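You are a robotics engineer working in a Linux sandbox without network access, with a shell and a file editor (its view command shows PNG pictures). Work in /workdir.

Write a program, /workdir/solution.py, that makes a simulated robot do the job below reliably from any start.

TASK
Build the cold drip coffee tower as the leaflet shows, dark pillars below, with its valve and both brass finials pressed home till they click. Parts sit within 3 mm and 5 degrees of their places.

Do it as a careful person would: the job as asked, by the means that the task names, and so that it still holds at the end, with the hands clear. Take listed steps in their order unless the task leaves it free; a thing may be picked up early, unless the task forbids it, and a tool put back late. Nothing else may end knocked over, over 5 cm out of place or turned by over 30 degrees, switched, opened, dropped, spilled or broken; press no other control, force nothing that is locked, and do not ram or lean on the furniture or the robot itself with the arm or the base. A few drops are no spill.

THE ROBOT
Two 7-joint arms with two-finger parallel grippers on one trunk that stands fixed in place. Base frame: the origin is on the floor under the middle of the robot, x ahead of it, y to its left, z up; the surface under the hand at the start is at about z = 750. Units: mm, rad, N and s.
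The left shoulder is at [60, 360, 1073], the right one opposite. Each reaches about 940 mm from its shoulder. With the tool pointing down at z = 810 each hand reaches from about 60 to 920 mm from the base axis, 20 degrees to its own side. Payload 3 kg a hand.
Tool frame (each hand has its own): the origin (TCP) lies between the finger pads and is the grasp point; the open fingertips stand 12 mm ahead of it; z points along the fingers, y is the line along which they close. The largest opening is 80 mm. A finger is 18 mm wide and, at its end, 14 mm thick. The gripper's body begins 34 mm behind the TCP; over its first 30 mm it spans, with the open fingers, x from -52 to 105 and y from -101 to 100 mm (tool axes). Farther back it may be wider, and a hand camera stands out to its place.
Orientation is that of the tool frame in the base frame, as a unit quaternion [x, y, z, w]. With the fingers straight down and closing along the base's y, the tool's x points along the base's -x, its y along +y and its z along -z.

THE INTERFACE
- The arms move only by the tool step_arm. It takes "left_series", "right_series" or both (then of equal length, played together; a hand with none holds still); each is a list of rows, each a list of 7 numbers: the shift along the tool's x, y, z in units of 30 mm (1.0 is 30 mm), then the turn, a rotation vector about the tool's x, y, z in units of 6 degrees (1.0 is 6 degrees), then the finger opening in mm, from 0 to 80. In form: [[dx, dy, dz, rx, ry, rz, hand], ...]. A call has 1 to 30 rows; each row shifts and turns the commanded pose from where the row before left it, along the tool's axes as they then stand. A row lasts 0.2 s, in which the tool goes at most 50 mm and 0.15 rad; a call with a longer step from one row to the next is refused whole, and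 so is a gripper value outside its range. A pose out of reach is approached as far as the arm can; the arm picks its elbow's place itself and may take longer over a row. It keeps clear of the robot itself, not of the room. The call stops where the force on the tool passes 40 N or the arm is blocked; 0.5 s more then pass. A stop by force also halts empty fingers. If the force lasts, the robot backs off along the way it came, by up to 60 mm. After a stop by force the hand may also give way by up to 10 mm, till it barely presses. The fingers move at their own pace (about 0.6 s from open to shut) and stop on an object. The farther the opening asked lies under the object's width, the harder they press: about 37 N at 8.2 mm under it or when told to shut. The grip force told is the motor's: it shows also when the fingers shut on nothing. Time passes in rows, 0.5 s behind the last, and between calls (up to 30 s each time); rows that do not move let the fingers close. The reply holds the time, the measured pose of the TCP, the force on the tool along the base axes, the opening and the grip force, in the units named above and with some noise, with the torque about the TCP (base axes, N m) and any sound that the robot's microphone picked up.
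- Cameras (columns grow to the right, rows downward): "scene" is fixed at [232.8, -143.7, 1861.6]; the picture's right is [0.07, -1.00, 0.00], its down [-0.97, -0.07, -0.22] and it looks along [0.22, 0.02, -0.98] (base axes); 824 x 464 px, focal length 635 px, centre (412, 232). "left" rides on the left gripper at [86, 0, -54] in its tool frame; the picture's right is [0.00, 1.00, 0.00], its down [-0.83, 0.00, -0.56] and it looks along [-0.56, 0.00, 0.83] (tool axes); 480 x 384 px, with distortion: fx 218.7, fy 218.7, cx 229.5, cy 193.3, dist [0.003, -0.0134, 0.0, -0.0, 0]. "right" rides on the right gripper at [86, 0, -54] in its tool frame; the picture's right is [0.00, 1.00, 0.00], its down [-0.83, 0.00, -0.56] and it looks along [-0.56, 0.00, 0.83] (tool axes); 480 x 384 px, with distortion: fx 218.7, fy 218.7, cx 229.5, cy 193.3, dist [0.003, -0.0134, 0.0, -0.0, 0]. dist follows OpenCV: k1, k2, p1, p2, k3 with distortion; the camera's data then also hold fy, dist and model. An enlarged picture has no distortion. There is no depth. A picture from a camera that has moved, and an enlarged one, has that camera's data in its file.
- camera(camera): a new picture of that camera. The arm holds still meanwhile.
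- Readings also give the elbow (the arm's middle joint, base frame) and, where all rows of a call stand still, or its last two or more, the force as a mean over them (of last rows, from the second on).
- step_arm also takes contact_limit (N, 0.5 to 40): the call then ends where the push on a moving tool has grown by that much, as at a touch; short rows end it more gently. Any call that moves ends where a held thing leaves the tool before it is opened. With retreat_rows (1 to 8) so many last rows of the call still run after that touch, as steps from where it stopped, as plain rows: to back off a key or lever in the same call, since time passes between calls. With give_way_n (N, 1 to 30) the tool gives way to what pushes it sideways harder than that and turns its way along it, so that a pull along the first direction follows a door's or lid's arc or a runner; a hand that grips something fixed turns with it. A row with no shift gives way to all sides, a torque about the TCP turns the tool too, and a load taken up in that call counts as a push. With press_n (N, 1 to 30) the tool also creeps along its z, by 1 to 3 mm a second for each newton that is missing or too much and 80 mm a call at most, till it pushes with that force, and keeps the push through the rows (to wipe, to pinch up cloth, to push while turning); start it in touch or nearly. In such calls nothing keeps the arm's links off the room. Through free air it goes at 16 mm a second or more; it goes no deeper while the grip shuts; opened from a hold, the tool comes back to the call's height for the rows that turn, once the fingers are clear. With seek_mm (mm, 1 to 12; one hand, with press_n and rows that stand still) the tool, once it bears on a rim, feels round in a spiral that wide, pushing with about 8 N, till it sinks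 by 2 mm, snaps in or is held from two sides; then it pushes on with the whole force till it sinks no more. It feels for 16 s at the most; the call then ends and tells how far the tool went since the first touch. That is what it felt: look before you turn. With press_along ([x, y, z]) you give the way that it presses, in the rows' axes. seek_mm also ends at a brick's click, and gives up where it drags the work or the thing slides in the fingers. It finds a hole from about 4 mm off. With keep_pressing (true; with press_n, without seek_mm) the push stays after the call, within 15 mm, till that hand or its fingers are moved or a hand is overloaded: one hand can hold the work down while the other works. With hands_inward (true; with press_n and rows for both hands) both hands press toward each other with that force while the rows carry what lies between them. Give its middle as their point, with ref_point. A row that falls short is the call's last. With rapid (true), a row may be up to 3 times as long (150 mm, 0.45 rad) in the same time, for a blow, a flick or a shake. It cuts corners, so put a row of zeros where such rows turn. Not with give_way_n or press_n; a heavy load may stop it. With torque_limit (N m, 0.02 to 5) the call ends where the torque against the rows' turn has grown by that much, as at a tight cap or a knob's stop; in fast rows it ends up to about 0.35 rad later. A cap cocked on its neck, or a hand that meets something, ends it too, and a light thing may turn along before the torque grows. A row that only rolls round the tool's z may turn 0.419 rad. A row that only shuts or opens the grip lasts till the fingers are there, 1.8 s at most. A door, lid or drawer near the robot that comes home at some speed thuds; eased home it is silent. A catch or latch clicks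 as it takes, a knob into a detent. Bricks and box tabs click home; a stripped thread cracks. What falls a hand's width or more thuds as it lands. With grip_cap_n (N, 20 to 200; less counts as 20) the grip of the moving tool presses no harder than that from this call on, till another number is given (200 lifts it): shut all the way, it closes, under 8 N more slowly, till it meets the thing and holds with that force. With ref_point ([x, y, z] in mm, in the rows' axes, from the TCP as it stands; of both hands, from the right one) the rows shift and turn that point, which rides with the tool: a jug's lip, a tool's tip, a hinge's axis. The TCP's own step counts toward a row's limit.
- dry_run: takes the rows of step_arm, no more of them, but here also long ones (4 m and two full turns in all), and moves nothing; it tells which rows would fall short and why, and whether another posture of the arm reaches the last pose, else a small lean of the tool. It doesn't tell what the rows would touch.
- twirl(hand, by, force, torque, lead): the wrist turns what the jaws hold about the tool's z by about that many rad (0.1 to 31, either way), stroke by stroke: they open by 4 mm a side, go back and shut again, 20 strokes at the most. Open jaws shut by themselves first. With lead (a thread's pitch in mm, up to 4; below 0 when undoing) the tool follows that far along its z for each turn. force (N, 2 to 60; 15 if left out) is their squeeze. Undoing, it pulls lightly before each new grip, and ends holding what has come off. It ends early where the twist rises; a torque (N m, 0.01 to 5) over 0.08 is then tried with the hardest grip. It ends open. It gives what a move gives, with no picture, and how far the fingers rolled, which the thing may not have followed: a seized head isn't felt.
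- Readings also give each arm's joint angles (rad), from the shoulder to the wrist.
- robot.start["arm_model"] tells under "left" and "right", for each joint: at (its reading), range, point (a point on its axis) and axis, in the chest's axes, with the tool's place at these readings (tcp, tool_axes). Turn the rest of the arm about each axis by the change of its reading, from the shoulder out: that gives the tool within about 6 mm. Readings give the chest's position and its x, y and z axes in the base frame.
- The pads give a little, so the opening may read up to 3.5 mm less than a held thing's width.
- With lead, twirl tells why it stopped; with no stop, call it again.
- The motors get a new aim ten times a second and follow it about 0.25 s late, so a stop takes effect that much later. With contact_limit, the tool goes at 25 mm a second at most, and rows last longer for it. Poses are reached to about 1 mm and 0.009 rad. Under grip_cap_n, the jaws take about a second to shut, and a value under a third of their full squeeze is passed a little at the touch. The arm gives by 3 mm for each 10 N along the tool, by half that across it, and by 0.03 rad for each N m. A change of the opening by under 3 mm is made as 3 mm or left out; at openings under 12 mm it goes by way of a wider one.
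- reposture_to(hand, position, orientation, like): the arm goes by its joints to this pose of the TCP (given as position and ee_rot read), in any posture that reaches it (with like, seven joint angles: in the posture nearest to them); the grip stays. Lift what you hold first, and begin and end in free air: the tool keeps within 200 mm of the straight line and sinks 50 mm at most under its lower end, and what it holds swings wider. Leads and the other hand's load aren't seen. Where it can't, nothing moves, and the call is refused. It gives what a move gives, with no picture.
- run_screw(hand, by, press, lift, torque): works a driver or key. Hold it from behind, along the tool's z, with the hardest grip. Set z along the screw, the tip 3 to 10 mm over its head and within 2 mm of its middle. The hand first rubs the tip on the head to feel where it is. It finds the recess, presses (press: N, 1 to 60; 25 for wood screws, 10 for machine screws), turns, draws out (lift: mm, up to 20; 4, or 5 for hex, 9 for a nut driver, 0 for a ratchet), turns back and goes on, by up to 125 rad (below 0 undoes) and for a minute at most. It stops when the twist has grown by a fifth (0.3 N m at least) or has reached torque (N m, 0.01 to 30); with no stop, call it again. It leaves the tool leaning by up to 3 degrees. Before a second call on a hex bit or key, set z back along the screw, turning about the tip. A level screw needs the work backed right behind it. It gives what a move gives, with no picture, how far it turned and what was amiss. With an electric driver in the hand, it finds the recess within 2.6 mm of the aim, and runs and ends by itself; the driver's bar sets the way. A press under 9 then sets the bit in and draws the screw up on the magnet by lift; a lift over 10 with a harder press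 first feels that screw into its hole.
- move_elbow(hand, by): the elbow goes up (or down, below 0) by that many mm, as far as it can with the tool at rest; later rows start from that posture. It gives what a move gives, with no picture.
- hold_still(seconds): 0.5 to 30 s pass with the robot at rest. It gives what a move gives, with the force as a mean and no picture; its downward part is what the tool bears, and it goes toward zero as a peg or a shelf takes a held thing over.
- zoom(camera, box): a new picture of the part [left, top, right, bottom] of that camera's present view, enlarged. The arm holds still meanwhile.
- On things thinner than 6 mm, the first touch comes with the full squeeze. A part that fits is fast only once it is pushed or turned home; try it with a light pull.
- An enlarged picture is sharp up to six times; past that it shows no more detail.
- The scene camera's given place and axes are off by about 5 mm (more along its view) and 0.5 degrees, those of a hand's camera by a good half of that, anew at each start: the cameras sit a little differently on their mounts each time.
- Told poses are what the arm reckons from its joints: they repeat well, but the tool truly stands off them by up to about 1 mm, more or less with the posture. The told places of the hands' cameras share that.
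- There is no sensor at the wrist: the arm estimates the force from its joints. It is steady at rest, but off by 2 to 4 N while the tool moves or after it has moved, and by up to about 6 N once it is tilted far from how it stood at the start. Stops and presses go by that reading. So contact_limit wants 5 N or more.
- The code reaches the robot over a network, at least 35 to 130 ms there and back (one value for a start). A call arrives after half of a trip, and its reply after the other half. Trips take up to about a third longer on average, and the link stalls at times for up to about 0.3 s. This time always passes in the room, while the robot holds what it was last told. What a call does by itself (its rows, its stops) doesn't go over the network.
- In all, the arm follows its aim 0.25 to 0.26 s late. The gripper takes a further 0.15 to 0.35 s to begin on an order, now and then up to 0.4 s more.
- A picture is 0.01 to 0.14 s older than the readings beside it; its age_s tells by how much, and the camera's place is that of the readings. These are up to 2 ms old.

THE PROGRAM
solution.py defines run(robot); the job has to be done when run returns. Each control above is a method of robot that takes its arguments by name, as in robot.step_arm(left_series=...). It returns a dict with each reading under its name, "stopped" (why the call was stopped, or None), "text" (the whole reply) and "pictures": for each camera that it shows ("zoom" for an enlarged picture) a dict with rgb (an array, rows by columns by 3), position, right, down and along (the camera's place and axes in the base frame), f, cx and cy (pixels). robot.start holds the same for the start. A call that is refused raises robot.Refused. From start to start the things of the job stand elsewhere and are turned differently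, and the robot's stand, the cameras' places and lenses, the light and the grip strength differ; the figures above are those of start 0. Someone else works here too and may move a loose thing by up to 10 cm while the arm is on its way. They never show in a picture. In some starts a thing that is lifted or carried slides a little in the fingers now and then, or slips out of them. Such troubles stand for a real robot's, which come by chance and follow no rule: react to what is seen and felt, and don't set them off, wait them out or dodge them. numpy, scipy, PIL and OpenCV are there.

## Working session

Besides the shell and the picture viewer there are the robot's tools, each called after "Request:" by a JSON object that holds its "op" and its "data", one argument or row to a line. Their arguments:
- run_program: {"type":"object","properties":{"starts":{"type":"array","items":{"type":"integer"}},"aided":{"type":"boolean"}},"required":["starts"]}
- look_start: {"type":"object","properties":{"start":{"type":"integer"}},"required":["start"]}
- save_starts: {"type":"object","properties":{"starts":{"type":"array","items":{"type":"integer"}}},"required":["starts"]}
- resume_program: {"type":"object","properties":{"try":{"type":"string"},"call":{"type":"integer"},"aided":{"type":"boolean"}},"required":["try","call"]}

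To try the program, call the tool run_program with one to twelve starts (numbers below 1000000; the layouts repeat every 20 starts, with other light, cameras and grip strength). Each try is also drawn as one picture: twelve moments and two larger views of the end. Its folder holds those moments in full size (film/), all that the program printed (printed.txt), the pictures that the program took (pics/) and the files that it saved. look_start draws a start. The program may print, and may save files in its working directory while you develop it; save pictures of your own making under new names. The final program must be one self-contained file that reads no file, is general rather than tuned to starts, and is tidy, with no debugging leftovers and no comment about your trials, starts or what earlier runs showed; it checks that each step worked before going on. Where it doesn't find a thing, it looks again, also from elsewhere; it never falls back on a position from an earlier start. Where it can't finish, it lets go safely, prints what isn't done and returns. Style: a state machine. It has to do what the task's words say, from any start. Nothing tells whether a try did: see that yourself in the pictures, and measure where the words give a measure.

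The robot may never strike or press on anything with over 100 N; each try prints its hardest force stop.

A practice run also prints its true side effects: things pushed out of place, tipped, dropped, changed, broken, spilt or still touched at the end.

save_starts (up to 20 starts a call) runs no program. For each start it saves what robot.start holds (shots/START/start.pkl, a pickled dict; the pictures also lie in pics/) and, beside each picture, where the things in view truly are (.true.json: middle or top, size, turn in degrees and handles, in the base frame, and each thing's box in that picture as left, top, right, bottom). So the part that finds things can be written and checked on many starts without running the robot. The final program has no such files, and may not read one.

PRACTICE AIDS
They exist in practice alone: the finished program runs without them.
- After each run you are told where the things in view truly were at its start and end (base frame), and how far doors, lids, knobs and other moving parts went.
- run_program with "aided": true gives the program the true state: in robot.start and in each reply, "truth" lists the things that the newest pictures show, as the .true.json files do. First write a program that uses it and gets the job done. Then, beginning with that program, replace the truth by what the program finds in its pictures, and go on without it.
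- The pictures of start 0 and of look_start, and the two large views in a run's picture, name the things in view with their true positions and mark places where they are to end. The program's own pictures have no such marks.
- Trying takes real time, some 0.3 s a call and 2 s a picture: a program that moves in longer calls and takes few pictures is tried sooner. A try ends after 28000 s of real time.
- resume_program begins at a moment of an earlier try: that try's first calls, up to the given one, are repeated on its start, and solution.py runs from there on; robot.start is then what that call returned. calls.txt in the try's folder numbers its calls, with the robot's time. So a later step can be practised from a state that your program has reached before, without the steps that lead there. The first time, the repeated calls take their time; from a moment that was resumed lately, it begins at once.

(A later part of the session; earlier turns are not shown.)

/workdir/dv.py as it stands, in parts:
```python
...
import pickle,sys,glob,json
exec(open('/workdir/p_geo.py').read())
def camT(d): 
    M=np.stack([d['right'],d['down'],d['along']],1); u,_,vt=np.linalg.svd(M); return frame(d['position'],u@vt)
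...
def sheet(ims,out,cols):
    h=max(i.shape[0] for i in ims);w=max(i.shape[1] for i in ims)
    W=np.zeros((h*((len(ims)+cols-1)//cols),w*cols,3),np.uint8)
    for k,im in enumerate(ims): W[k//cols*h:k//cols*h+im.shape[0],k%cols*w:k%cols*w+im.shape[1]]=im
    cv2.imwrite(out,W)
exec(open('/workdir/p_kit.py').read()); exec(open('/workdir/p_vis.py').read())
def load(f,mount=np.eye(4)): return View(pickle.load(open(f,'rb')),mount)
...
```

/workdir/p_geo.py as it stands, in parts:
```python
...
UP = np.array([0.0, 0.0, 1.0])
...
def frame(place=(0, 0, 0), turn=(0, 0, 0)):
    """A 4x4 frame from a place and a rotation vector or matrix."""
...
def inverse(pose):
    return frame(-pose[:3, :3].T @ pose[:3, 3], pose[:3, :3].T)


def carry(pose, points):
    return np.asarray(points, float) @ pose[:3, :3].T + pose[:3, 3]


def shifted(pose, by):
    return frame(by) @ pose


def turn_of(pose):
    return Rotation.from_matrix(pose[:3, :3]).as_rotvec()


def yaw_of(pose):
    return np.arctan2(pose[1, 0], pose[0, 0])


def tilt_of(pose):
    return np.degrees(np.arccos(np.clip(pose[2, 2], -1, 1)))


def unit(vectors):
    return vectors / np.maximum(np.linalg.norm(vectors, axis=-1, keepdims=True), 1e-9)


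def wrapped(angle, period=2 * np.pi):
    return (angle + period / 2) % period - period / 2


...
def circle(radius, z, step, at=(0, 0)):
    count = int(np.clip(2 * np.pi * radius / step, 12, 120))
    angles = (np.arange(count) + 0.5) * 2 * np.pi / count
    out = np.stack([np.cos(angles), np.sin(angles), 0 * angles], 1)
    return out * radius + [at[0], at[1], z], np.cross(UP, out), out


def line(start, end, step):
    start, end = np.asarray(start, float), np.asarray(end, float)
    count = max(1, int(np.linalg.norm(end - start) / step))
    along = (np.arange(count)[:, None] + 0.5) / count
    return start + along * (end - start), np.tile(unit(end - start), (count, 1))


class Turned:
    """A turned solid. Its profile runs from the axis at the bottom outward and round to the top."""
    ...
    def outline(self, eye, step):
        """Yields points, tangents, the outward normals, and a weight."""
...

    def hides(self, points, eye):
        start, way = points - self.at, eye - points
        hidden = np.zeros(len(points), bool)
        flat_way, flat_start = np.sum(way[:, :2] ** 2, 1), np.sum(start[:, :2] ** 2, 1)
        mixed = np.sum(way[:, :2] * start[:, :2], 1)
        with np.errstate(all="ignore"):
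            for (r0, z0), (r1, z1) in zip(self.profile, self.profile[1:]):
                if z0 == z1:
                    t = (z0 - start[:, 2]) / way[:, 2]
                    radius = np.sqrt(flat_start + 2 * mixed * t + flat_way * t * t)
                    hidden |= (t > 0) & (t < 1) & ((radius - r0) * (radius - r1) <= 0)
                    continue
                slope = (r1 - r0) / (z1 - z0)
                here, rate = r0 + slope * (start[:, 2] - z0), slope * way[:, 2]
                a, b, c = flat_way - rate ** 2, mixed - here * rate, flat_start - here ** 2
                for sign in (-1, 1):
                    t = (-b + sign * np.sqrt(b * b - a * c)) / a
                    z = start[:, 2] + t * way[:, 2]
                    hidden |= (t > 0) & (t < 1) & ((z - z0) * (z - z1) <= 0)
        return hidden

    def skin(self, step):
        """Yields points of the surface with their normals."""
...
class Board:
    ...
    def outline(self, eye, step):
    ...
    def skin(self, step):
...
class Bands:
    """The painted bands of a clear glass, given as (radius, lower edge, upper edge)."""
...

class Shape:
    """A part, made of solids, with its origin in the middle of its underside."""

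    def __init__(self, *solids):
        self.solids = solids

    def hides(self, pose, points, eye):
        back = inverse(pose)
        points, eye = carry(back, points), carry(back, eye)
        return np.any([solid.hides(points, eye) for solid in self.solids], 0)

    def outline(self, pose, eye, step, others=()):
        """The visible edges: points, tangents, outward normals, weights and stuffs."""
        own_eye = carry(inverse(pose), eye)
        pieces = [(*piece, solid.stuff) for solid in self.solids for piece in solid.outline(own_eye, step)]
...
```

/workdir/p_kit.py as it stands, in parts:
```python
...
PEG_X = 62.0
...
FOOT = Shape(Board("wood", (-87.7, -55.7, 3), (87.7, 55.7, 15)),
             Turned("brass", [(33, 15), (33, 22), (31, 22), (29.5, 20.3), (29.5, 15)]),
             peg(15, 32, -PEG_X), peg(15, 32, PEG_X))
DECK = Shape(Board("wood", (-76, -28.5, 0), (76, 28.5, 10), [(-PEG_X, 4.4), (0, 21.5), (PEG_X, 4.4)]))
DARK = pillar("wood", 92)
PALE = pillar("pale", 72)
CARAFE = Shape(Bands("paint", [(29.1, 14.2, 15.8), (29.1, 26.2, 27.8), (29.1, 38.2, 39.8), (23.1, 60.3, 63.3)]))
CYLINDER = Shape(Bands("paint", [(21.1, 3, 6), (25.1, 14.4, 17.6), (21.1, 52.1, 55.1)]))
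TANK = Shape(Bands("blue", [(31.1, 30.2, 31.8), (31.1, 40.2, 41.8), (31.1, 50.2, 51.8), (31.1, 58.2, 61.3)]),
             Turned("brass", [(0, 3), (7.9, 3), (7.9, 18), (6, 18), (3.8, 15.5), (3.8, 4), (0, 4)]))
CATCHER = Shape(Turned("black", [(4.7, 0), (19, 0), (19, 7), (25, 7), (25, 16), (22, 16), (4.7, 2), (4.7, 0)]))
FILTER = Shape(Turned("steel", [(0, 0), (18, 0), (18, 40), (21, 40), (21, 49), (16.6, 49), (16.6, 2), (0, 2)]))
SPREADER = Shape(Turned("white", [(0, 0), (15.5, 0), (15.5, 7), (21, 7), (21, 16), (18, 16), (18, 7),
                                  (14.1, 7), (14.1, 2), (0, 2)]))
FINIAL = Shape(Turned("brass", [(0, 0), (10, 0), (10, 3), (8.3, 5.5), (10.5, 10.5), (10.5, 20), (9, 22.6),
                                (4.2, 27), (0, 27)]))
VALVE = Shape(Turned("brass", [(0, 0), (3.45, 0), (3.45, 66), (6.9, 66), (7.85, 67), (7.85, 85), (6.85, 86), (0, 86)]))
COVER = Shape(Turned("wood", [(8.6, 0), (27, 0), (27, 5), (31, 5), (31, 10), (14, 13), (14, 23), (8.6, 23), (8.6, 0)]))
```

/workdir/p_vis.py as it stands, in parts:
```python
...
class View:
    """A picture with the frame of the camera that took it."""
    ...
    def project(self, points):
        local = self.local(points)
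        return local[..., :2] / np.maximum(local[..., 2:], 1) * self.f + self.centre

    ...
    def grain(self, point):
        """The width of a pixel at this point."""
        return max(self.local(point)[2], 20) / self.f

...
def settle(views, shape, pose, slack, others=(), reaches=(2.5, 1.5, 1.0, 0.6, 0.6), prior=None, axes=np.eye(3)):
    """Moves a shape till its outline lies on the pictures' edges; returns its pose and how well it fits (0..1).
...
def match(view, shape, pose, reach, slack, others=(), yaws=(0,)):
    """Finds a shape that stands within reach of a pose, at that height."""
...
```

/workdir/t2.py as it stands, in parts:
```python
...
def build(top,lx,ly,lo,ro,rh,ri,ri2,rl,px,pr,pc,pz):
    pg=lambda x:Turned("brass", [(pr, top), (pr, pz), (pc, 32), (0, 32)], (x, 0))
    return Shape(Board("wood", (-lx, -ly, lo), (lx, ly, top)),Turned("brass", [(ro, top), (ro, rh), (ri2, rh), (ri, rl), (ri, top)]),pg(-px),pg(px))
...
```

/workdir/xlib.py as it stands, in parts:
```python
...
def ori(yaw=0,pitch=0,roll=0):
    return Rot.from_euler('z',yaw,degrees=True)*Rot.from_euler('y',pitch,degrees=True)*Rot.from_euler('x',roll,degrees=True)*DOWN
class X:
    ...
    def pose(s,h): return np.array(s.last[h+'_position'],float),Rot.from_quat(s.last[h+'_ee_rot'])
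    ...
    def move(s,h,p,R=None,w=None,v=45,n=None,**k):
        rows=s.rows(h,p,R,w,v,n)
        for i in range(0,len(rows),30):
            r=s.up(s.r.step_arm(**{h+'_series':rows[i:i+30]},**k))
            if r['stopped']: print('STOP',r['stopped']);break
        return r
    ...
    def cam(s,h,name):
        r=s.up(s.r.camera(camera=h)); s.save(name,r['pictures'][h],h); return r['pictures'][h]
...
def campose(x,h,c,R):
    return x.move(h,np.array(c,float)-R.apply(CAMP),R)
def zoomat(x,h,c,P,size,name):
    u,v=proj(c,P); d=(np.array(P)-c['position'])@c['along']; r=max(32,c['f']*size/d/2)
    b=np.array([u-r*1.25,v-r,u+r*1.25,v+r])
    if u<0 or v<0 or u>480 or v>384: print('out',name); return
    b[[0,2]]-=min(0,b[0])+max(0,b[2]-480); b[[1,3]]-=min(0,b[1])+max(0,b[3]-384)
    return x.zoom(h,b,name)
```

```bash
cd /workdir && ls v; for r in runs/00[2-7]*; do echo $r; ls $r | tr '\n' ' ' | cut -c1-700; echo; done
```

```text
a.png
b.png
left.png
right.png
sc0.png
sc1.png
runs/002_start1
pics 

runs/003_start0
calls.txt film film.png leaf.pkl leaf.png leaf00.pkl leaf00.png leaf01.pkl leaf01.png leaf10.pkl leaf10.png leaf11.pkl leaf11.png leaf20.pkl leaf20.png leaf21.pkl leaf21.png pics printed.txt solution.py 

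runs/004_start12
L0.pkl L0.png L1.pkl L1.png L2.pkl L2.png R0.pkl R0.png R1.pkl R1.png R2.pkl R2.png calls.txt film film.png pics printed.txt s2_nder.pkl s2_nder.png s2_tank.pkl s2_tank.png s_carafe.pkl s_carafe.png s_catcher.pkl s_catcher.png s_cylinder.pkl s_cylinder.png s_dark.pkl s_dark.png s_deck.pkl s_deck.png s_filter.pkl s_filter.png s_fin.pkl s_fin.png s_foot.pkl s_foot.png s_pale.pkl s_pale.png s_spre.pkl s_spre.png s_tank.pkl s_tank.png s_valve.pkl s_valve.png solution.py t_cher.pkl t_cher.png t_deck.pkl t_deck.png t_fin.pkl t_fin.png t_foot.pkl t_foot.png t_lter.pkl t_lter.png t_nder.pkl t_nder.png t_over.pkl t_over.png t_pale.pkl t_pale.png t_rafe.pkl t_rafe.png t_spre.pkl t_spre.png t_tank.pkl 

runs/005_start0
calls.txt film film.png fing20.pkl fing20.png fing20z.pkl fing20z.png fing80z.pkl fing80z.png left_dark_0.pkl left_dark_0.png left_dark_1.pkl left_dark_1.png left_dark_2.pkl left_dark_2.png left_dark_3.pkl left_dark_3.png left_dark_4.pkl left_dark_4.png left_dark_5.pkl left_dark_5.png left_deck_0.pkl left_deck_0.png left_deck_1.pkl left_deck_1.png left_deck_2.pkl left_deck_2.png left_deck_3.pkl left_deck_3.png left_deck_4.pkl left_deck_4.png left_deck_5.pkl left_deck_5.png left_fin_0.pkl left_fin_0.png left_fin_1.pkl left_fin_1.png left_fin_2.pkl left_fin_2.png left_fin_3.pkl left_fin_3.png left_fin_4.pkl left_fin_4.png left_fin_5.pkl left_fin_5.png left_foot_0.pkl left_foot_0.png left_foot_

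runs/006_start10
calls.txt clut0.pkl clut0.png clut1.pkl clut1.png clutb0.pkl clutb0.png clutb1.pkl clutb1.png film film.png left_dark_0.pkl left_dark_0.png left_dark_1.pkl left_dark_1.png left_dark_2.pkl left_dark_2.png left_dark_3.pkl left_dark_3.png left_dark_4.pkl left_dark_4.png left_deck_0.pkl left_deck_0.png left_deck_1.pkl left_deck_1.png left_deck_2.pkl left_deck_2.png left_deck_3.pkl left_deck_3.png left_deck_4.pkl left_deck_4.png left_fin_0.pkl left_fin_0.png left_fin_1.pkl left_fin_1.png left_fin_2.pkl left_fin_2.png left_fin_3.pkl left_fin_3.png left_fin_4.pkl left_fin_4.png left_foot_0.pkl left_foot_0.png left_foot_1.pkl left_foot_1.png left_foot_2.pkl left_foot_2.png left_foot_3.pkl left_foot_

runs/007_start0
calls.txt film film.png pics printed.txt solution.py 
```

```bash
cd /workdir && cp xlib.py solution.py && cat >> solution.py <<'EOF'
def run(robot):
    x=X(robot)
    x.move('right',[560,-330,1080])
    x.move('left',[560,160,1080],ori(0,0,-90),w=30)
    R=ori(90,-50)
    campose(x,'right',[540,-160,1080],R)
    c=x.cam('right','g0')
    zoomat(x,'right',c,[540,200,1080],260,'g1')
    print(x.pose('left')[0],x.pose('left')[1].as_matrix().round(2))
    pickle.dump((x.pose('left')[0],x.pose('left')[1].as_matrix()),open('p1.pkl','wb'))
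    for k,yaw in enumerate((0,-90)):
        x.move('left',[540,160,1020],ori(yaw),w=30)
        c=x.cam('right','g0')
        zoomat(x,'right',c,[540,160,1090],200,'g%d'%(k+2))
        pickle.dump((x.pose('left')[0],x.pose('left')[1].as_matrix()),open('p%d.pkl'%(k+2),'wb'))
        zoomat(x,'right',c,[540,160,1035],70,'g%dz'%(k+2))
EOF
```

```text
(no output)
```

Request:
{"op": "run_program", "data": {
  "starts": [0]
}}

```text
start 0: the program ran to its end; ended at 14 s after 13 calls; force stops 0; side effects: none; picture: runs/009_start0/film.png
truly, at the start (base frame, mm): drip tower foot middle [611.0, -44.0, 766.0], turned -96.0 degrees; tower deck middle [561.0, 345.0, 766.0], turned -91.0 degrees; tower deck middle [477.0, 346.0, 766.0], turned -91.0 degrees; long dark pillar middle [563.0, 228.0, 812.0], turned -91.0 degrees; long dark pillar middle [562.0, 165.0, 812.0], turned -91.0 degrees; short pale pillar middle [497.0, 230.0, 802.0], turned -91.0 degrees; short pale pillar middle [496.0, 166.0, 802.0], turned -91.0 degrees; white drip spreader middle [422.0, 171.0, 762.0], turned -91.0 degrees; glass carafe middle [539.0, -288.0, 786.0], turned -92.0 degrees; black drip catcher middle [435.0, -284.0, 762.0], turned -92.0 degrees; glass brew cylinder middle [535.0, -388.0, 782.0], turned -92.0 degrees; steel coffee filter middle [431.0, -384.0, 778.0], turned -92.0 degrees; glass water tank middle [531.0, -492.0, 785.0], turned -92.0 degrees; wooden tank cover middle [427.0, -488.0, 765.0], turned -92.0 degrees; brass finial middle [412.0, 397.0, 767.0], turned -91.0 degrees; brass finial middle [411.0, 335.0, 767.0], turned -91.0 degrees
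truly, at the end (base frame, mm): drip tower foot middle [611.0, -44.0, 766.0], turned -96.0 degrees; tower deck middle [561.0, 345.0, 766.0], turned -91.0 degrees; tower deck middle [477.0, 346.0, 766.0], turned -91.0 degrees; long dark pillar middle [563.0, 228.0, 812.0], turned -91.0 degrees; long dark pillar middle [562.0, 165.0, 812.0], turned -91.0 degrees; short pale pillar middle [497.0, 230.0, 802.0], turned -91.0 degrees; short pale pillar middle [496.0, 166.0, 802.0], turned -91.0 degrees; white drip spreader middle [422.0, 171.0, 762.0], turned -91.0 degrees; glass carafe middle [539.0, -288.0, 786.0], turned -92.0 degrees; glass brew cylinder middle [535.0, -388.0, 782.0], turned -92.0 degrees; glass water tank middle [531.0, -492.0, 785.0], turned -92.0 degrees; brass finial middle [412.0, 397.0, 767.0], turned -91.0 degrees; brass finial middle [411.0, 335.0, 767.0], turned -91.0 degrees; brass drip valve middle [424.0, 235.0, 797.0], turned -91.0 degrees; left tower tray middle [492.0, 278.0, 760.0], turned -91.0 degrees; mug middle [670.0, 345.0, 797.0], turned 110.0 degrees
[ 560.1  160.1 1080.1] [[-1.  0. -0.]
 [ 0.  0. -1.]
 [ 0. -1. -0.]]
```

```bash
cd /workdir && cat > t4.py <<'EOF'
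from dv import *
def rect(f,P,a,b,W,H0,H1,sc,tick):
    d=pickle.load(open(f,'rb')); T=camT(d)
    xs=np.arange(-W,W,1/sc); zs=np.arange(H1,H0,-1/sc)
    G=P+xs[None,:,None]*a+zs[:,None,None]*b
    c=carry(inverse(T),G.reshape(-1,3)); uv=(c[:,:2]/c[:,2:]*d['f']+[d['cx']-.5,d['cy']-.5]).reshape(len(zs),len(xs),2).astype('f4')
    im=cv2.remap(d['rgb'][...,::-1].copy(),uv[...,0],uv[...,1],cv2.INTER_CUBIC)
    for z in range(H0//tick*tick,H1,tick):
        y=int((H1-z)*sc)
        for x in range(-W//tick*tick,W,tick): cv2.circle(im,(int((x+W)*sc),y),1,(255,0,255) if x and z else (255,200,0),-1)
        cv2.putText(im,str(z),(0,y),0,.35,(0,0,255))
    return im
r='runs/009_start0/'
ims=[]
p,R=pickle.load(open(r+'p1.pkl','rb')); ims.append(rect(r+'g1.pkl',p-36*R[:,2],R[:,0],R[:,1],120,-120,120,2,20))
p,R=pickle.load(open(r+'p2.pkl','rb')); ims.append(rect(r+'g2.pkl',p,-R[:,0],-R[:,2],120,-20,200,2,20))
p,R=pickle.load(open(r+'p3.pkl','rb')); ims.append(rect(r+'g3.pkl',p,R[:,1],-R[:,2],120,-20,200,2,20))
p,R=pickle.load(open(r+'p3.pkl','rb')); ims.append(rect(r+'g3z.pkl',p,R[:,1],-R[:,2],48,-20,50,5,10))
sheet(ims,'v/a.png',2)
EOF
python t4.py
```

```text
(no output)
```

View /workdir/v/a.png

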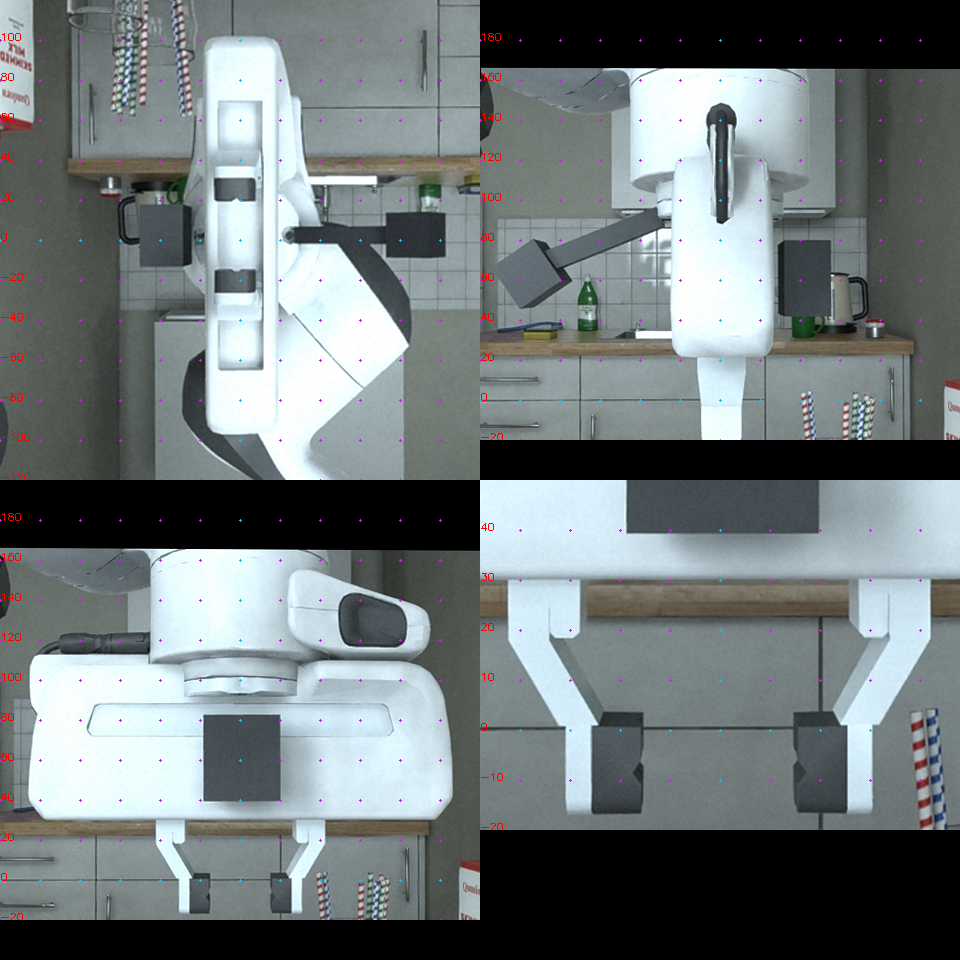

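```bash
cd /workdir && sed -n '/^def run/,$p' runs/006_start10/solution.py | head -40
cat runs/008_start15/calls.txt | head -5; python - <<'EOF'
import pickle,json
print(open('/workdir/runs/009_start0/pics/'+sorted(__import__('os').listdir('/workdir/runs/009_start0/pics'))[-2]).read()[:900])
EOF
```

```text
def run(robot):
    x=X(robot)
    T=robot.start['truth']
    g=lambda n,i=0: np.array([t for t in T if n in t['name']][i]['centre'])
    seen={}
    def note():
        for t in x.truth: seen[(t['name'],tuple(t['centre']))]=t
    F=g('foot')
    def view(h,P,yaw,pitch,d,size,name):
        R=ori(yaw,pitch); ax=R.apply([-0.562,0,0.827])
        r=campose(x,h,np.array(P)-d*ax,R)
        p,Rr=x.pose(h)
        e=np.array(P)-d*ax-R.apply(CAMP)-p
        if np.linalg.norm(e)>1.5: print(name,'err',e.round(1),(R.inv()*Rr).as_rotvec().round(3))
        hh=max(32,218.7*size/d/2)
        x.zoom(h,[230-hh*1.25,193-hh,230+hh*1.25,193+hh],name); note()
    x.move('right',[420,-450,1100])
    for h,o in (('left','right'),('right','left')):
        s=1 if h=='left' else -1
        x.move(h,[F[0],F[1],1000],ori())
        k=0
        for yaw,pitch,d in ((0,0,170),(-50,0,170),(-100,0,170),(40,0,170),(0,0,280),(-80,0,280),(0,20,180),(-60,20,180),(0,-20,200),(-60,-20,200)):
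            view(h,F,yaw*s,pitch,d,120,f'{h}_foot_{k}'); k+=1
        if h=='left':
            pg=F+[62*np.cos(np.radians(85)),62*np.sin(np.radians(85)),8]
            for k,(yaw,pitch,d) in enumerate(((0,0,150),(-60,0,150),(-30,20,150),(0,-25,150),(-40,-25,150))):
                view(h,pg,yaw,pitch,d,40,f'{h}_peg_{k}')
        x.move(h,[F[0]-100,F[1],1050],ori())
        if h=='left':
            L=[('valve',g('spreader')+[2,64,36],100,240),('fin',g('finial',1),45,200),('spreader',g('spreader'),60,230),('pale',g('pale',1),110,240),('dark',g('dark',1),125,240),('deck',g('deck',1),130,230)]
        else:
            L=[(n.split()[-1],g(n),90,200) for n in ('carafe','catcher','cylinder','filter','water tank','cover')]
        for n,P,size,d in L:
            for k,(yaw,pitch) in enumerate(((0,0),(-50,0),(50,0),(0,-18),(-30,20))):
                view(h,P,yaw,pitch,d,size,f'{h}_{n}_{k}')
            x.move(h,[P[0]-50,P[1],1000],ori())
        if h=='left':
            for k,P in enumerate(([700,380,800],[700,560,850])):
              view(h,P,0,0,400,300,f'clut{k}'); view(h,P,0,-15,400,300,f'clutb{k}')
        x.move(h,[420,s*450,1100],ori())
1 2.2 s step_arm
2 4.9 s step_arm
3 8.6 s step_arm
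4 9.7 s step_arm
5 10.5 s step_arm
{"position": [539.0, -160.1, 1078.7], "right": [-1.0, 0.0009, 0.0035], "down": [0.0036, 0.1001, 0.9949], "along": [0.0005, 0.995, -0.1002], "f": 1313.8, "cx": 242.9, "cy": 241.8, "age_s": 0.108}
```

```bash
cd /workdir && python - <<'EOF'
s=open('p_geo.py').read()
old=s[s.index('class Shape:'):]
new='''class Shape:
    """A part, made of solids, with its origin in the middle of its underside. Clear glass shows no outline."""

    def __init__(self, *solids):
        self.solids = [solid for solid in solids if solid.stuff != "glass"]
        self.bulk = np.concatenate([points for solid in solids for points, _ in solid.skin(4)])
'''+old[old.index('\n    def hides'):]
open('p_geo.py','w').write(s.replace(old,new))
k=open('p_kit.py').read()
k=k.replace('''CARAFE = Shape(Bands("paint", [(29.1, 14.2, 15.8), (29.1, 26.2, 27.8), (29.1, 38.2, 39.8), (23.1, 60.3, 63.3)]))''',
'''CARAFE = Shape(Bands("paint", [(29.1, 14.2, 15.8), (29.1, 26.2, 27.8), (29.1, 38.2, 39.8), (23.1, 60.3, 63.3)]),
               Turned("glass", [(29, 0), (29, 48), (23, 56), (23, 64)]))''')
k=k.replace('''(21.1, 52.1, 55.1)]))''','''(21.1, 52.1, 55.1)]),
                 Turned("glass", [(21, 0), (21, 14), (25, 14), (25, 18), (21, 18), (21, 56)]))''')
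k=k.replace('''(3.8, 4), (0, 4)]))''','''(3.8, 4), (0, 4)]),
             Turned("glass", [(21, 0), (21, 14), (31, 14), (31, 62)]))''')
open('p_kit.py','w').write(k)
EOF
cat > p_steps.py <<'EOF'


class Kind(NamedTuple):
    """A sort of part, and how the fingers take it: at what height, over what width, how far off its middle."""
    name: str
    shape: Shape
    hold: float
    width: float
    aside: float = 0.0


class Step(NamedTuple):
    """A step of the leaflet: where the part sits over the foot, how far it goes in, and which steps guide it."""
    kind: Kind
    x: float
    z: float
    depth: float
    guides: tuple = ()
    clicks: bool = False


foot = Kind("foot", FOOT, 0, 0)
carafe = Kind("carafe", CARAFE, 38, 58)
catcher = Kind("drip catcher", CATCHER, 17, 50)
dark = Kind("dark pillar", DARK, 90, 22)
deck = Kind("deck", DECK, 13, 56.3, 47.9)
cylinder = Kind("brew cylinder", CYLINDER, 44, 42)
sieve = Kind("coffee filter", FILTER, 53.5, 42)
spreader = Kind("drip spreader", SPREADER, 20.5, 42)
pale = Kind("pale pillar", PALE, 70, 22)
finial = Kind("finial", FINIAL, 18, 21)
tank = Kind("water tank", TANK, 52, 62)
valve = Kind("valve", VALVE, 79, 15.7)
cover = Kind("tank cover", COVER, 26, 28)

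STEPS = (
    Step(foot, 0, 0, 0),
    Step(carafe, 0, 15, 7),
    Step(catcher, 0, 72, 7, (1,)),
    Step(dark, PEG_X, 15, 17),
    Step(dark, -PEG_X, 15, 17),
    Step(deck, 0, 107, 24, (3, 4)),
    Step(cylinder, 0, 103, 14),
    Step(sieve, 0, 119, 40, (6,)),
    Step(spreader, 0, 161, 7, (7,)),
    Step(pale, PEG_X, 117, 14, (3,)),
    Step(pale, -PEG_X, 117, 14, (4,)),
    Step(deck, 0, 189, 24, (9, 10)),
    Step(finial, PEG_X, 199, 14, (9,), clicks=True),
    Step(finial, -PEG_X, 199, 14, (10,), clicks=True),
    Step(tank, 0, 185, 14),
    Step(valve, 0, 189, 14, (14,), clicks=True),
    Step(cover, 0, 242, 33, (14, 15)),
)


class Part:
    """A part of the kit, with its pose as last seen."""

    def __init__(self, kind, pose):
        self.kind, self.shape, self.pose = kind, kind.shape, pose

    @property
    def place(self):
        return self.pose[:3, 3]

    @property
    def bulk(self):
        return carry(self.pose, self.shape.bulk)
EOF
cat > p_arm.py <<'EOF'


# --------------------------------------------------------------------------
# The arms
# --------------------------------------------------------------------------

WRIST_BACK, WRIST_SIDE = 207.0, 88.0
NEAREST_WRIST, FARTHEST_WRIST = 234.0, 715.0
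FINGERTIP = 12.0


class Halted(Exception):
    """A move through free air was stopped."""


def attitude(yaw, lean=0.0):
    """The tool's axes with the fingers down, turned about the vertical and leant about the closing line."""
    return Rotation.from_euler("ZY", [yaw, np.pi + lean]).as_matrix()


def heading(tool):
    return np.arctan2(-tool[0, 1], tool[1, 1])


def gripper_blocks(opening):
    """The gripper as blocks in the tool frame: body, box, camera, wrist and fingers."""
    blocks = [((-21, -102, -150), (21, 102, -34)), ((-52, -18, -85), (-20, 18, -38)),
              ((20, -14, -100), (105, 14, -35)), ((-46, -46, -250), (46, 46, -100))]
    for side in (-1, 1):
        for half, inner, outer, back, front in ((9, 0, 14, -5, FINGERTIP), (11, 9, 27, -34, -5)):
            low, high = sorted(side * (opening / 2 + np.array([inner, outer])))
            blocks.append(((-half, low, back), (half, high, front)))
    return np.array(blocks, float)


def clearance(tool, opening, points):
    """How near the gripper comes to the points on its way straight down to this pose."""
    blocks = gripper_blocks(opening)
    points = points[np.linalg.norm(points[:, :2] - tool[:2, 3], axis=1) < 170]
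    local = carry(inverse(tool), np.concatenate([points - UP * rise for rise in (0, 30, 60, 90)]))[:, None]
    gaps = np.maximum(np.maximum(blocks[:, 0] - local, local - blocks[:, 1]), 0)
    return np.linalg.norm(gaps, axis=2).min(initial=100)


class Hand:
    """One arm, with its gripper and its camera."""

    def __init__(self, robot, side):
        self.robot, self.side = robot, side
        self.sign = 1 if side == "left" else -1
        self.shoulder = np.add(robot.start["chest position"], robot.start["arm_model"][side]["point"][0])
        self.note(robot.start)
        self.aim, self.opening = self.pose, 80.0
        self.lens = robot.start["pictures"][side]
        self.mount = np.eye(4)
        self.camera = inverse(self.pose) @ View(self.lens, self.mount).told

    def note(self, reply):
        self.pose = frame(reply[self.side + "_position"], Rotation.from_quat(reply[self.side + "_ee_rot"]).as_matrix())
        self.force = np.array(reply[self.side + "_force"])
        self.width = reply[self.side + "_width"]
        self.text = reply["text"]

    def bearing(self, tool):
        way = tool[:3, 3] - self.shoulder
        return np.arctan2(way[1], way[0])

    def twist(self, tool):
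        """How far the last joint is turned from the middle of its range."""
        return wrapped(heading(tool) - self.bearing(tool) + self.sign * np.pi / 4)

    def reaches(self, tool):
        """Whether the arm gets to this pose in its plain posture."""
        flange = tool[:3, 3] - WRIST_BACK * tool[:3, 2]
        toward = self.shoulder - flange
        wrist = flange + WRIST_SIDE * unit(toward - (toward @ tool[:3, 2]) * tool[:3, 2])
        return NEAREST_WRIST < np.linalg.norm(wrist - self.shoulder) < FARTHEST_WRIST and abs(self.twist(tool)) < 2.5

    def between(self, start, end, pace):
        """Poses on the straight line to the end; the wrist turns the way that stays within its range."""
        spin = self.twist(end) - self.twist(start) + self.bearing(end) - self.bearing(start)
        rest = turn_of(frame(turn=-UP * spin) @ end @ inverse(start))
        way = end[:3, 3] - start[:3, 3]
        count = int(np.ceil(max(np.linalg.norm(way) / pace, (abs(spin) + np.linalg.norm(rest)) / 0.12, 1)))
        for share in np.arange(1, count + 1) / count:
            turn = frame(turn=UP * spin * share) @ frame(turn=rest * share) @ start
            yield frame(start[:3, 3] + way * share, turn[:3, :3])

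    def send(self, rows, **options):
        reply = self.robot.step_arm(**{self.side + "_series": rows}, **options)
        self.note(reply)
        return reply["stopped"]

    def go(self, *targets, pace=40.0, **options):
        """Moves through the targets by so many mm a row; returns why it was stopped, or None."""
        rows, at, stopped = [], self.aim, None
        for target in targets:
            for pose in self.between(at, target, pace):
                step, at = inverse(at) @ pose, pose
                rows.append([*map(float, np.r_[step[:3, 3] / 30, np.degrees(turn_of(step)) / 6, self.opening])])
        while rows and not stopped:
            stopped, rows = self.send(rows[:30], **options), rows[30:]
        strayed = inverse(at) @ self.pose
        if stopped or np.linalg.norm(strayed[:3, 3]) > 6:
            self.aim = self.pose
        elif pace > 20:
            self.aim = at @ frame(0.3 * strayed[:3, 3], 0.3 * turn_of(strayed))
        else:
            self.aim = at
        return stopped

    def move(self, *targets, **options):
        """A move that should meet nothing."""
        stopped = self.go(*targets, **options)
        if stopped:
            raise Halted(stopped)

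    def travel(self, target, level):
        """Rises to a level, crosses, and comes down to the target."""
        corners = [shifted(pose, UP * (max(level, target[2, 3]) - pose[2, 3])) for pose in (self.aim, target)]
        if self.aim[2, 3] > corners[0][2, 3]:
            corners = corners[1:]
        self.move(*corners, target, pace=35)

    def grip(self, opening):
        self.opening = float(np.clip(opening, 0, 80))
        self.send([[0, 0, 0, 0, 0, 0, self.opening]])

    def press(self, force, **options):
        """Presses straight down."""
        down = [float(v) for v in -UP @ self.pose[:3, :3]]
        self.send([[0, 0, 0, 0, 0, 0, self.opening]] * 12, press_n=force, press_along=down, **options)
        self.aim = self.pose

    def zoom(self, box):
        reply = self.robot.zoom(camera=self.side, box=[int(round(edge)) for edge in box])
        self.note(reply)
        return View(reply["pictures"]["zoom"], self.mount)

    def look(self, points, margin):
        """An enlarged picture of the points, with so many mm round them."""
        local = carry(inverse(self.pose @ self.camera @ self.mount), points)
        depth = np.maximum(local[:, 2:], 30)
        pixels = local[:, :2] / depth * self.lens["f"] + [self.lens["cx"], self.lens["cy"]]
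        border = margin * self.lens["f"] / depth
        whole = np.array(self.lens["rgb"].shape[1::-1])
        low, high = np.clip((pixels - border).min(0), 0, whole), np.clip((pixels + border).max(0), 0, whole)
        size = whole * max(1 / 6, *((high - low) / whole))
        corner = np.clip((low + high - size) / 2, 0, whole - size)
        return self.zoom([*corner, *(corner + size)])
EOF
cat > p_job.py <<'EOF'


# --------------------------------------------------------------------------
# The job
# --------------------------------------------------------------------------

TABLE = 750.0
STANDING = np.array([9, 9, 0.7, 0.003, 0.003, 0.1])
GUIDED = np.array([2, 2, 0.1, 0.003, 0.003, 0.001])
FREE = np.array([9, 9, 9, 0.1, 0.1, 0.1])
GOOD_FIT = 0.5


class State(Enum):
    SURVEY = auto()
    CALIBRATE = auto()
    APPROACH = auto()
    GRASP = auto()
    CARRY = auto()
    SIGHT = auto()
    INSERT = auto()
    PRESS = auto()
    RELEASE = auto()
    CHECK = auto()
    FINISH = auto()
    DONE = auto()


class Plan(NamedTuple):
    """Which hand moves a part, the part's pose in its tool frame, and the tool's heading at the tower."""
    hand: Hand
    grip: np.ndarray
    heading: float
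    opening: float


class Job:
    def __init__(self, robot):
        self.hands = Hand(robot, "left"), Hand(robot, "right")
        self.loose, self.built = [], []
        self.part = self.plan = self.grip = self.seat = None

    def run(self):
        state = State.SURVEY
        while state is not State.DONE:
            state = getattr(self, state.name.lower())()

    @property
    def step(self):
        return STEPS[len(self.built)]

    @property
    def hand(self):
        return self.plan.hand

    def others(self, part):
        """The parts that may hide this one."""
        return [(p.shape, p.pose) for p in self.loose + self.built
                if p is not part and np.linalg.norm((p.place - part.place)[:2]) < 130]

    def top(self):
        return max(part.bulk[:, 2].max() for part in self.loose + self.built if part is not self.part) + 3

    def park(self, hand):
        rest = frame((410, hand.sign * 470, 1150), attitude(0))
        if np.linalg.norm(hand.pose[:3, 3] - rest[:3, 3]) > 20:
            hand.travel(rest, 1000)

    def nominal(self, step):
        """Where a step's part belongs, reckoned from the uppermost board."""
        index = max(k for k, part in enumerate(self.built) if part.kind in (foot, deck))
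        return self.built[index].pose @ frame((step.x, 0, step.z - STEPS[index].z))

    # Planning

    def hover_height(self, step):
        """How far over its seat a part is held while the camera sights the seat."""
        return step.depth + (40 if step.kind in (deck, cover) else 30)

    def over_seat(self, seat, grip, aim, height):
        """The tool's pose that holds the part so far over its seat, heading as near to the aim as the part allows."""
        tool = shifted(seat, UP * height) @ inverse(grip)
        spin = wrapped(aim - heading(tool))
        if self.step.kind is deck:
            spin = np.pi * round(spin / np.pi)
        return shifted(seat, UP * height) @ frame(turn=UP * spin) @ inverse(grip)

    def grasps(self, part):
        """The ways to take a part: a cost, and the tool's pose."""
        kind = part.kind
        if kind is deck:
            spots = [(carry(part.pose, (end * kind.aside, 0, kind.hold)), wrapped(yaw_of(part.pose) + side * np.pi / 2))
                     for end in (-1, 1) for side in (-1, 1)]
        else:
            spots = [(part.place + UP * kind.hold, yaw) for yaw in np.radians(np.arange(-90, 91, 15))]
        for place, yaw in spots:
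            outward = np.linalg.norm(place - self.built[0].place) / 100
            for lean in np.radians([0, 10, 15, 20, 25, -10]):
                dip = max(0, 9 * abs(np.sin(lean)) - FINGERTIP * (1 - np.cos(lean)))
                yield abs(yaw) + 12 * abs(lean) + outward, frame(place + UP * dip, attitude(yaw, lean))

    def choose(self, part):
        """The plan that suits best for moving this part to its seat, or None."""
        step, seat = self.step, self.nominal(self.step)
        near = np.concatenate([p.bulk for p in self.loose + self.built if p is not part])
        opening = min(80, part.kind.width + 20)
        highest = max(self.hover_height(step), self.built[-1].bulk[:, 2].max() + 10 - seat[2, 3])
        best, least = None, np.inf
        for cost, tool in sorted(self.grasps(part), key=lambda grasp: grasp[0]):
            if cost > least:
                break
            grip = inverse(tool) @ part.pose
            cost += 0.6 * max(0, 12 - clearance(tool, opening, near))
            for hand in self.hands:
                if not all(hand.reaches(shifted(tool, UP * rise)) for rise in (0, 50, 100, 150)):
                    continue
                far = max(0, np.linalg.norm(tool[:3, 3] - hand.shoulder) - 500) / 100
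                for aim in np.radians([0, -30, 30, -90, 90]):
                    low, high = (self.over_seat(seat, grip, aim, height) for height in (0, highest))
                    behind = carry(low, [(0, 102, -34), (0, -102, -34), (105, 0, -34)])[:, 0].max() - self.built[0].place[0]
                    total = cost + far + 0.3 * abs(heading(low)) + max(0, behind - 70) / 10
                    if total < least and hand.reaches(low) and hand.reaches(high):
                        best, least = Plan(hand, grip, heading(low), opening), total
        return best

    # States

    def calibrate(self):
        base = self.built[0]
        for hand in self.hands[::-1]:
            views, level = [], 1000
            for yaw, lean, distance in ((0, 0, 270), (-60, 0, 190), (-60, 20, 190), (0, 20, 190), (50, 0, 190), (0, -15, 210)):
                turn = frame(turn=attitude(hand.sign * np.radians(yaw), np.radians(lean)))
                camera = turn @ hand.camera
                tool = shifted(turn, base.place + UP * 15 - distance * camera[:3, 2] - camera[:3, 3])
                if hand.reaches(tool):
                    hand.travel(tool, level)
                    views.append(hand.look(base.bulk, 12))
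                    level = 0
            pose, fit = match(views[0], FOOT, base.pose, 15, STANDING * [1, 1, 5, 1, 1, 1], yaws=np.radians([-3, 0, 3]))
            base.pose, hand.mount = calibrate(views, FOOT, frame((*pose[:2, 3], TABLE), UP * yaw_of(pose)), hand.mount)
            log(hand.side, len(views), fit, base.place, hand.mount[:3, 3], np.degrees(turn_of(hand.mount)))
            self.park(hand)
        return State.APPROACH

    def approach(self):
        if len(self.built) == len(STEPS):
            return State.FINISH
        self.part = None
        part = max((p for p in self.loose if p.kind is self.step.kind), key=lambda p: p.place[0] - 0.3 * p.place[1])
        self.plan = self.choose(part)
        hand = self.hand
        log(part.kind.name, hand.side, np.degrees(heading(part.pose @ inverse(self.plan.grip))), tilt_of(self.plan.grip), np.degrees(self.plan.heading))
        for other in self.hands:
            if other is not hand:
                self.park(other)
        hand.opening = self.plan.opening
        hand.travel(shifted(part.pose @ inverse(self.plan.grip), UP * 60), self.top() + 35)
        view = hand.look(part.bulk, 15)
        pose, fit = match(view, part.shape, part.pose, 15, STANDING, self.others(part))
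        log('hover', fit, pose[:3, 3] - part.place); show(view, part.shape, pose, self.others(part))
        part.pose, self.part = pose, part
        return State.GRASP

    def grasp(self):
        hand, part = self.hand, self.part
        tool = part.pose @ inverse(self.plan.grip)
        hand.move(shifted(tool, UP * 25), pace=8, contact_limit=10)
        hand.move(tool, pace=4, contact_limit=8)
        view = hand.look(part.bulk, 6)
        pose, fit = settle([view], part.shape, part.pose, STANDING, self.others(part))
        log('low', fit, pose[:3, 3] - part.place, 'err', (inverse(hand.pose) @ pose @ inverse(self.plan.grip))[:3, 3]); show(view, part.shape, pose)
        part.pose = pose
        hand.grip(part.kind.width - 10)
        self.grip = inverse(hand.pose) @ part.pose
        self.grip[1, 3] = self.plan.grip[1, 3]
        log('width', hand.width, part.kind.width, hand.force, hand.text[-200:])
        self.loose.remove(part)
        return State.CARRY

    def carry(self):
        hand, step = self.hand, self.step
        hand.move(shifted(hand.aim, UP * 25), pace=8)
        hover = self.over_seat(self.nominal(step), self.grip, self.plan.heading, self.hover_height(step))
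        hand.travel(hover, self.top() + 10 + step.kind.hold)
        return State.SIGHT

    def sight(self):
        hand, step, part = self.hand, self.step, self.part
        part.pose = hand.pose @ self.grip
        view = hand.look(part.bulk, 6)
        slack = np.array([0.5, 0.3, 0.7, 0.01, 0.03, 0.01])
        pose, fit = settle([view], part.shape, part.pose, slack, axes=hand.pose[:3, :3])
        d = pose @ inverse(part.pose)
        log('held', fit, pose[:3, 3] - part.place, np.degrees(turn_of(d)), hand.width); show(view, part.shape, pose)
        part.pose, self.grip = pose, inverse(hand.pose) @ pose
        held = [(part.shape, part.pose)]
        board = [p for p in self.built if p.kind in (foot, deck)][-1]
        view = hand.look(board.bulk, 8)
        pose, fit = match(view, board.shape, board.pose, 6, STANDING, self.others(board) + held)
        log('board', fit, pose[:3, 3] - board.place, np.degrees(yaw_of(pose) - yaw_of(board.pose))); show(view, board.shape, pose, self.others(board) + held)
        moved = pose @ inverse(board.pose)
        for p in self.built:
            p.pose = moved @ p.pose
        self.seat = self.nominal(step)
        spots = []
        for index in step.guides:
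            guide = self.built[index]
            bulk = guide.bulk
            view = hand.look(bulk[bulk[:, 2] > self.seat[2, 3] - 20], 6)
            pose, fit = settle([view], guide.shape, guide.pose, GUIDED, self.others(guide) + held, reaches=(1.5, 1.0, 0.6, 0.6))
            log('guide', fit, pose[:3, 3] - guide.place, pose[:3, 3] - self.nominal(STEPS[index])[:3, 3]); show(view, guide.shape, pose, self.others(guide) + held)
            guide.pose = pose
            spots.append(carry(pose, UP * (self.seat[2, 3] + step.depth - pose[2, 3])))
        if spots:
            self.seat[:2, 3] = np.mean(spots, 0)[:2]
        if step.kind is deck:
            way = spots[0] - spots[1]
            self.seat = frame(self.seat[:3, 3], UP * np.arctan2(way[1], way[0]))
        return State.INSERT

    def insert(self):
        hand, step = self.hand, self.step
        seated = self.over_seat(self.seat, self.grip, heading(hand.aim), 0)
        bias = np.zeros(3)
        for height, pace in ((9, 8), (5, 3), (2.5, 3)):
            goal = self.seat[:3, 3] + UP * (step.depth + height)
            hand.move(shifted(seated, UP * (step.depth + height) + bias), pace=pace)
            miss = goal - (hand.pose @ self.grip)[:3, 3]
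            bias += 0.7 * miss
            log(' miss', miss, np.degrees(turn_of(hand.pose @ inverse(seated))), hand.force)
        for height, pace in ((max(3, step.depth - 4), 1.2), (3, 2.5), (-3, 1.0)):
            stopped = hand.go(shifted(seated, UP * height + bias), pace=pace, contact_limit=7)
            log(' at', height, (hand.pose @ self.grip)[:3, 3] - self.seat[:3, 3], hand.force, stopped, hand.text[-120:] if 'click' in hand.text else '')
            if stopped:
                break
        return State.PRESS if step.clicks else State.RELEASE

    def press(self):
        hand = self.hand
        hand.press(28)
        log(' pressed', (hand.pose @ self.grip)[:3, 3] - self.seat[:3, 3], hand.force, hand.text)
        hand.go(shifted(hand.aim, UP * 1), pace=2)
        log(' eased', (hand.pose @ self.grip)[:3, 3] - self.seat[:3, 3], hand.force)
        return State.RELEASE

    def release(self):
        hand, part = self.hand, self.part
        hand.grip(part.kind.width + 12)
        part.pose = self.seat
        hand.move(shifted(hand.aim, UP * 20), pace=6)
        hand.move(shifted(hand.aim, UP * 25), pace=15)
        return State.CHECK

    def check(self):
        hand, part = self.hand, self.part
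        view = hand.look(part.bulk, 8)
        pose, fit = settle([view], part.shape, part.pose, np.array([2, 2, 2, .02, .02, .02]), self.others(part))
        log('check', fit, pose[:3, 3] - part.place, tilt_of(pose)); show(view, part.shape, pose, self.others(part))
        part.pose = frame((*pose[:2, 3], self.seat[2, 3]), UP * yaw_of(pose))
        self.built.append(part)
        return State.APPROACH

    def finish(self):
        for hand in self.hands:
            self.park(hand)
        return State.DONE


def run(robot):
    Job(robot).run()
EOF
cat > p_dev.py <<'EOF'


# DEV
np.set_printoptions(precision=2, suppress=True, linewidth=200)
_n = [0, 0]
def log(*a):
    print('[%d]' % _n[1], *[('%.2f' % x if isinstance(x, float) else x) for x in a], flush=True)
def show(view, shape, pose, others=()):
    im = view.rgb.astype('u1')[..., ::-1].copy()
    p, t, _, w, _ = shape.outline(pose, view.eye, max(.8, 5 * view.grain(pose[:3, 3])), others)
    for (u, v), k in zip(view.project(p), w):
        if -9 < u < 3000 and -9 < v < 3000: cv2.circle(im, (int(u * 16), int(v * 16)), 12, (0, 255, 0) if k > .9 else (255, 0, 255), -1, cv2.LINE_AA, 4)
    cv2.putText(im, str(_n[1]), (3, 14), 0, .5, (0, 0, 255), 1)
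    cv2.imwrite('o%03d.jpg' % _n[1], im)
class Counter:
    def __init__(s, r): s.r = r; s.start = r.start; s.Refused = r.Refused
    def __getattr__(s, k):
        def f(**a):
            _n[1] += 1
            return getattr(s.r, k)(**a)
        return f
def _survey(self):
    T = self.hands[0].robot.start['truth']
    names = {'foot': foot, 'deck': deck, 'dark': dark, 'pale': pale, 'spreader': spreader, 'carafe': carafe, 'catcher': catcher, 'cylinder': cylinder, 'filter': sieve, 'water tank': tank, 'cover': cover, 'finial': finial}
    for t in T:
        for n, k in names.items():
            if n in t['name']:
                p = Part(k, frame((*t['centre'][:2], t['foot_top_z'][0]), UP * np.radians(t['yaw'])))
                (self.built if k is foot else self.loose).append(p)
                if k is spreader: self.loose.append(Part(valve, p.pose @ frame((-64, 0, 0))))
    for h in self.hands: self.park(h)
    return State.CALIBRATE
Job.survey = _survey
def run(robot):
    Job(Counter(robot)).run()
EOF
cat > build.sh <<'EOF'
#!/bin/sh
# ./build.sh [dev]
cd /workdir
cat p_geo.py p_kit.py p_steps.py p_vis.py p_arm.py p_job.py > solution.py
[ "$1" = dev ] && cat p_dev.py >> solution.py
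python -c "import solution"
EOF
chmod +x build.sh
sed -i '1s/.*/from enum import Enum, auto\nfrom typing import NamedTuple\n\nimport cv2/' p_geo.py && ./build.sh dev && head -8 solution.py
```

```text
from enum import Enum, auto
from typing import NamedTuple

import cv2
import numpy as np
from scipy.spatial.transform import Rotation

UP = np.array([0.0, 0.0, 1.0])
```

Request:
{"op": "run_program", "data": {
  "starts": [0],
  "aided": true
}}

```text
start 0: the program crashed; ended at 10 s after 4 calls; force stops 0; side effects: none; picture: runs/010_start0/film.png
truly, at the start (base frame, mm): drip tower foot middle [611.0, -44.0, 766.0], turned -96.0 degrees; tower deck middle [561.0, 345.0, 766.0], turned -91.0 degrees; tower deck middle [477.0, 346.0, 766.0], turned -91.0 degrees; long dark pillar middle [563.0, 228.0, 812.0], turned -91.0 degrees; long dark pillar middle [562.0, 165.0, 812.0], turned -91.0 degrees; short pale pillar middle [497.0, 230.0, 802.0], turned -91.0 degrees; short pale pillar middle [496.0, 166.0, 802.0], turned -91.0 degrees; white drip spreader middle [422.0, 171.0, 762.0], turned -91.0 degrees; glass carafe middle [539.0, -288.0, 786.0], turned -92.0 degrees; black drip catcher middle [435.0, -284.0, 762.0], turned -92.0 degrees; glass brew cylinder middle [535.0, -388.0, 782.0], turned -92.0 degrees; steel coffee filter middle [431.0, -384.0, 778.0], turned -92.0 degrees; glass water tank middle [531.0, -492.0, 785.0], turned -92.0 degrees; wooden tank cover middle [427.0, -488.0, 765.0], turned -92.0 degrees; brass finial middle [412.0, 397.0, 767.0], turned -91.0 degrees; brass finial middle [411.0, 335.0, 767.0], turned -91.0 degrees
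truly, at the end (base frame, mm): drip tower foot middle [611.0, -44.0, 766.0], turned -96.0 degrees; tower deck middle [561.0, 345.0, 766.0], turned -91.0 degrees; tower deck middle [477.0, 346.0, 766.0], turned -91.0 degrees; long dark pillar middle [563.0, 228.0, 812.0], turned -91.0 degrees; long dark pillar middle [562.0, 165.0, 812.0], turned -91.0 degrees; short pale pillar middle [497.0, 230.0, 802.0], turned -91.0 degrees; short pale pillar middle [496.0, 166.0, 802.0], turned -91.0 degrees; white drip spreader middle [422.0, 171.0, 762.0], turned -91.0 degrees; glass carafe middle [539.0, -288.0, 786.0], turned -92.0 degrees; glass brew cylinder middle [535.0, -388.0, 782.0], turned -92.0 degrees; glass water tank middle [531.0, -492.0, 785.0], turned -92.0 degrees; wooden tank cover middle [427.0, -488.0, 765.0], turned -92.0 degrees; brass finial middle [412.0, 397.0, 767.0], turned -91.0 degrees; brass finial middle [411.0, 335.0, 767.0], turned -91.0 degrees; brass drip valve middle [424.0, 235.0, 797.0], turned -91.0 degrees; tower leaflet middle [805.0, -45.0, 883.0], turned -90.0 degrees
Traceback (most recent call last):
  File "solution.py", line 983, in run
    Job(Counter(robot)).run()
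    ~~~~~~~~~~~~~~~~~~~~~~~^^
  File "solution.py", line 723, in run
    state = getattr(self, state.name.lower())()
  File "solution.py", line 815, in calibrate
    views.append(hand.look(base.bulk, 12))
                 ~~~~~~~~~^^^^^^^^^^^^^^^
  File "solution.py", line 677, in look
    return self.zoom([*corner, *(corner + size)])
           ~~~~~~~~~^^^^^^^^^^^^^^^^^^^^^^^^^^^^^
  File "solution.py", line 664, in zoom
    self.note(reply)
    ~~~~~~~~~^^^^^^^
  File "solution.py", line 586, in note
    self.pose = frame(reply[self.side + "_position"], Rotation.from_quat(reply[self.side + "_ee_rot"]).as_matrix())
                      ~~~~~^^^^^^^^^^^^^^^^^^^^^^^^^
KeyError: 'right_position'
```

```bash
cd /workdir && python - <<'EOF'
s=open('p_arm.py').read()
s=s.replace('''        self.note(reply)
        return View(reply["pictures"]["zoom"], self.mount)''','''        view = View(reply["pictures"]["zoom"], self.mount)
        self.pose = view.told @ inverse(self.camera)
        return view''')
open('p_arm.py','w').write(s)
EOF
./build.sh dev
```

```text
(no output)
```

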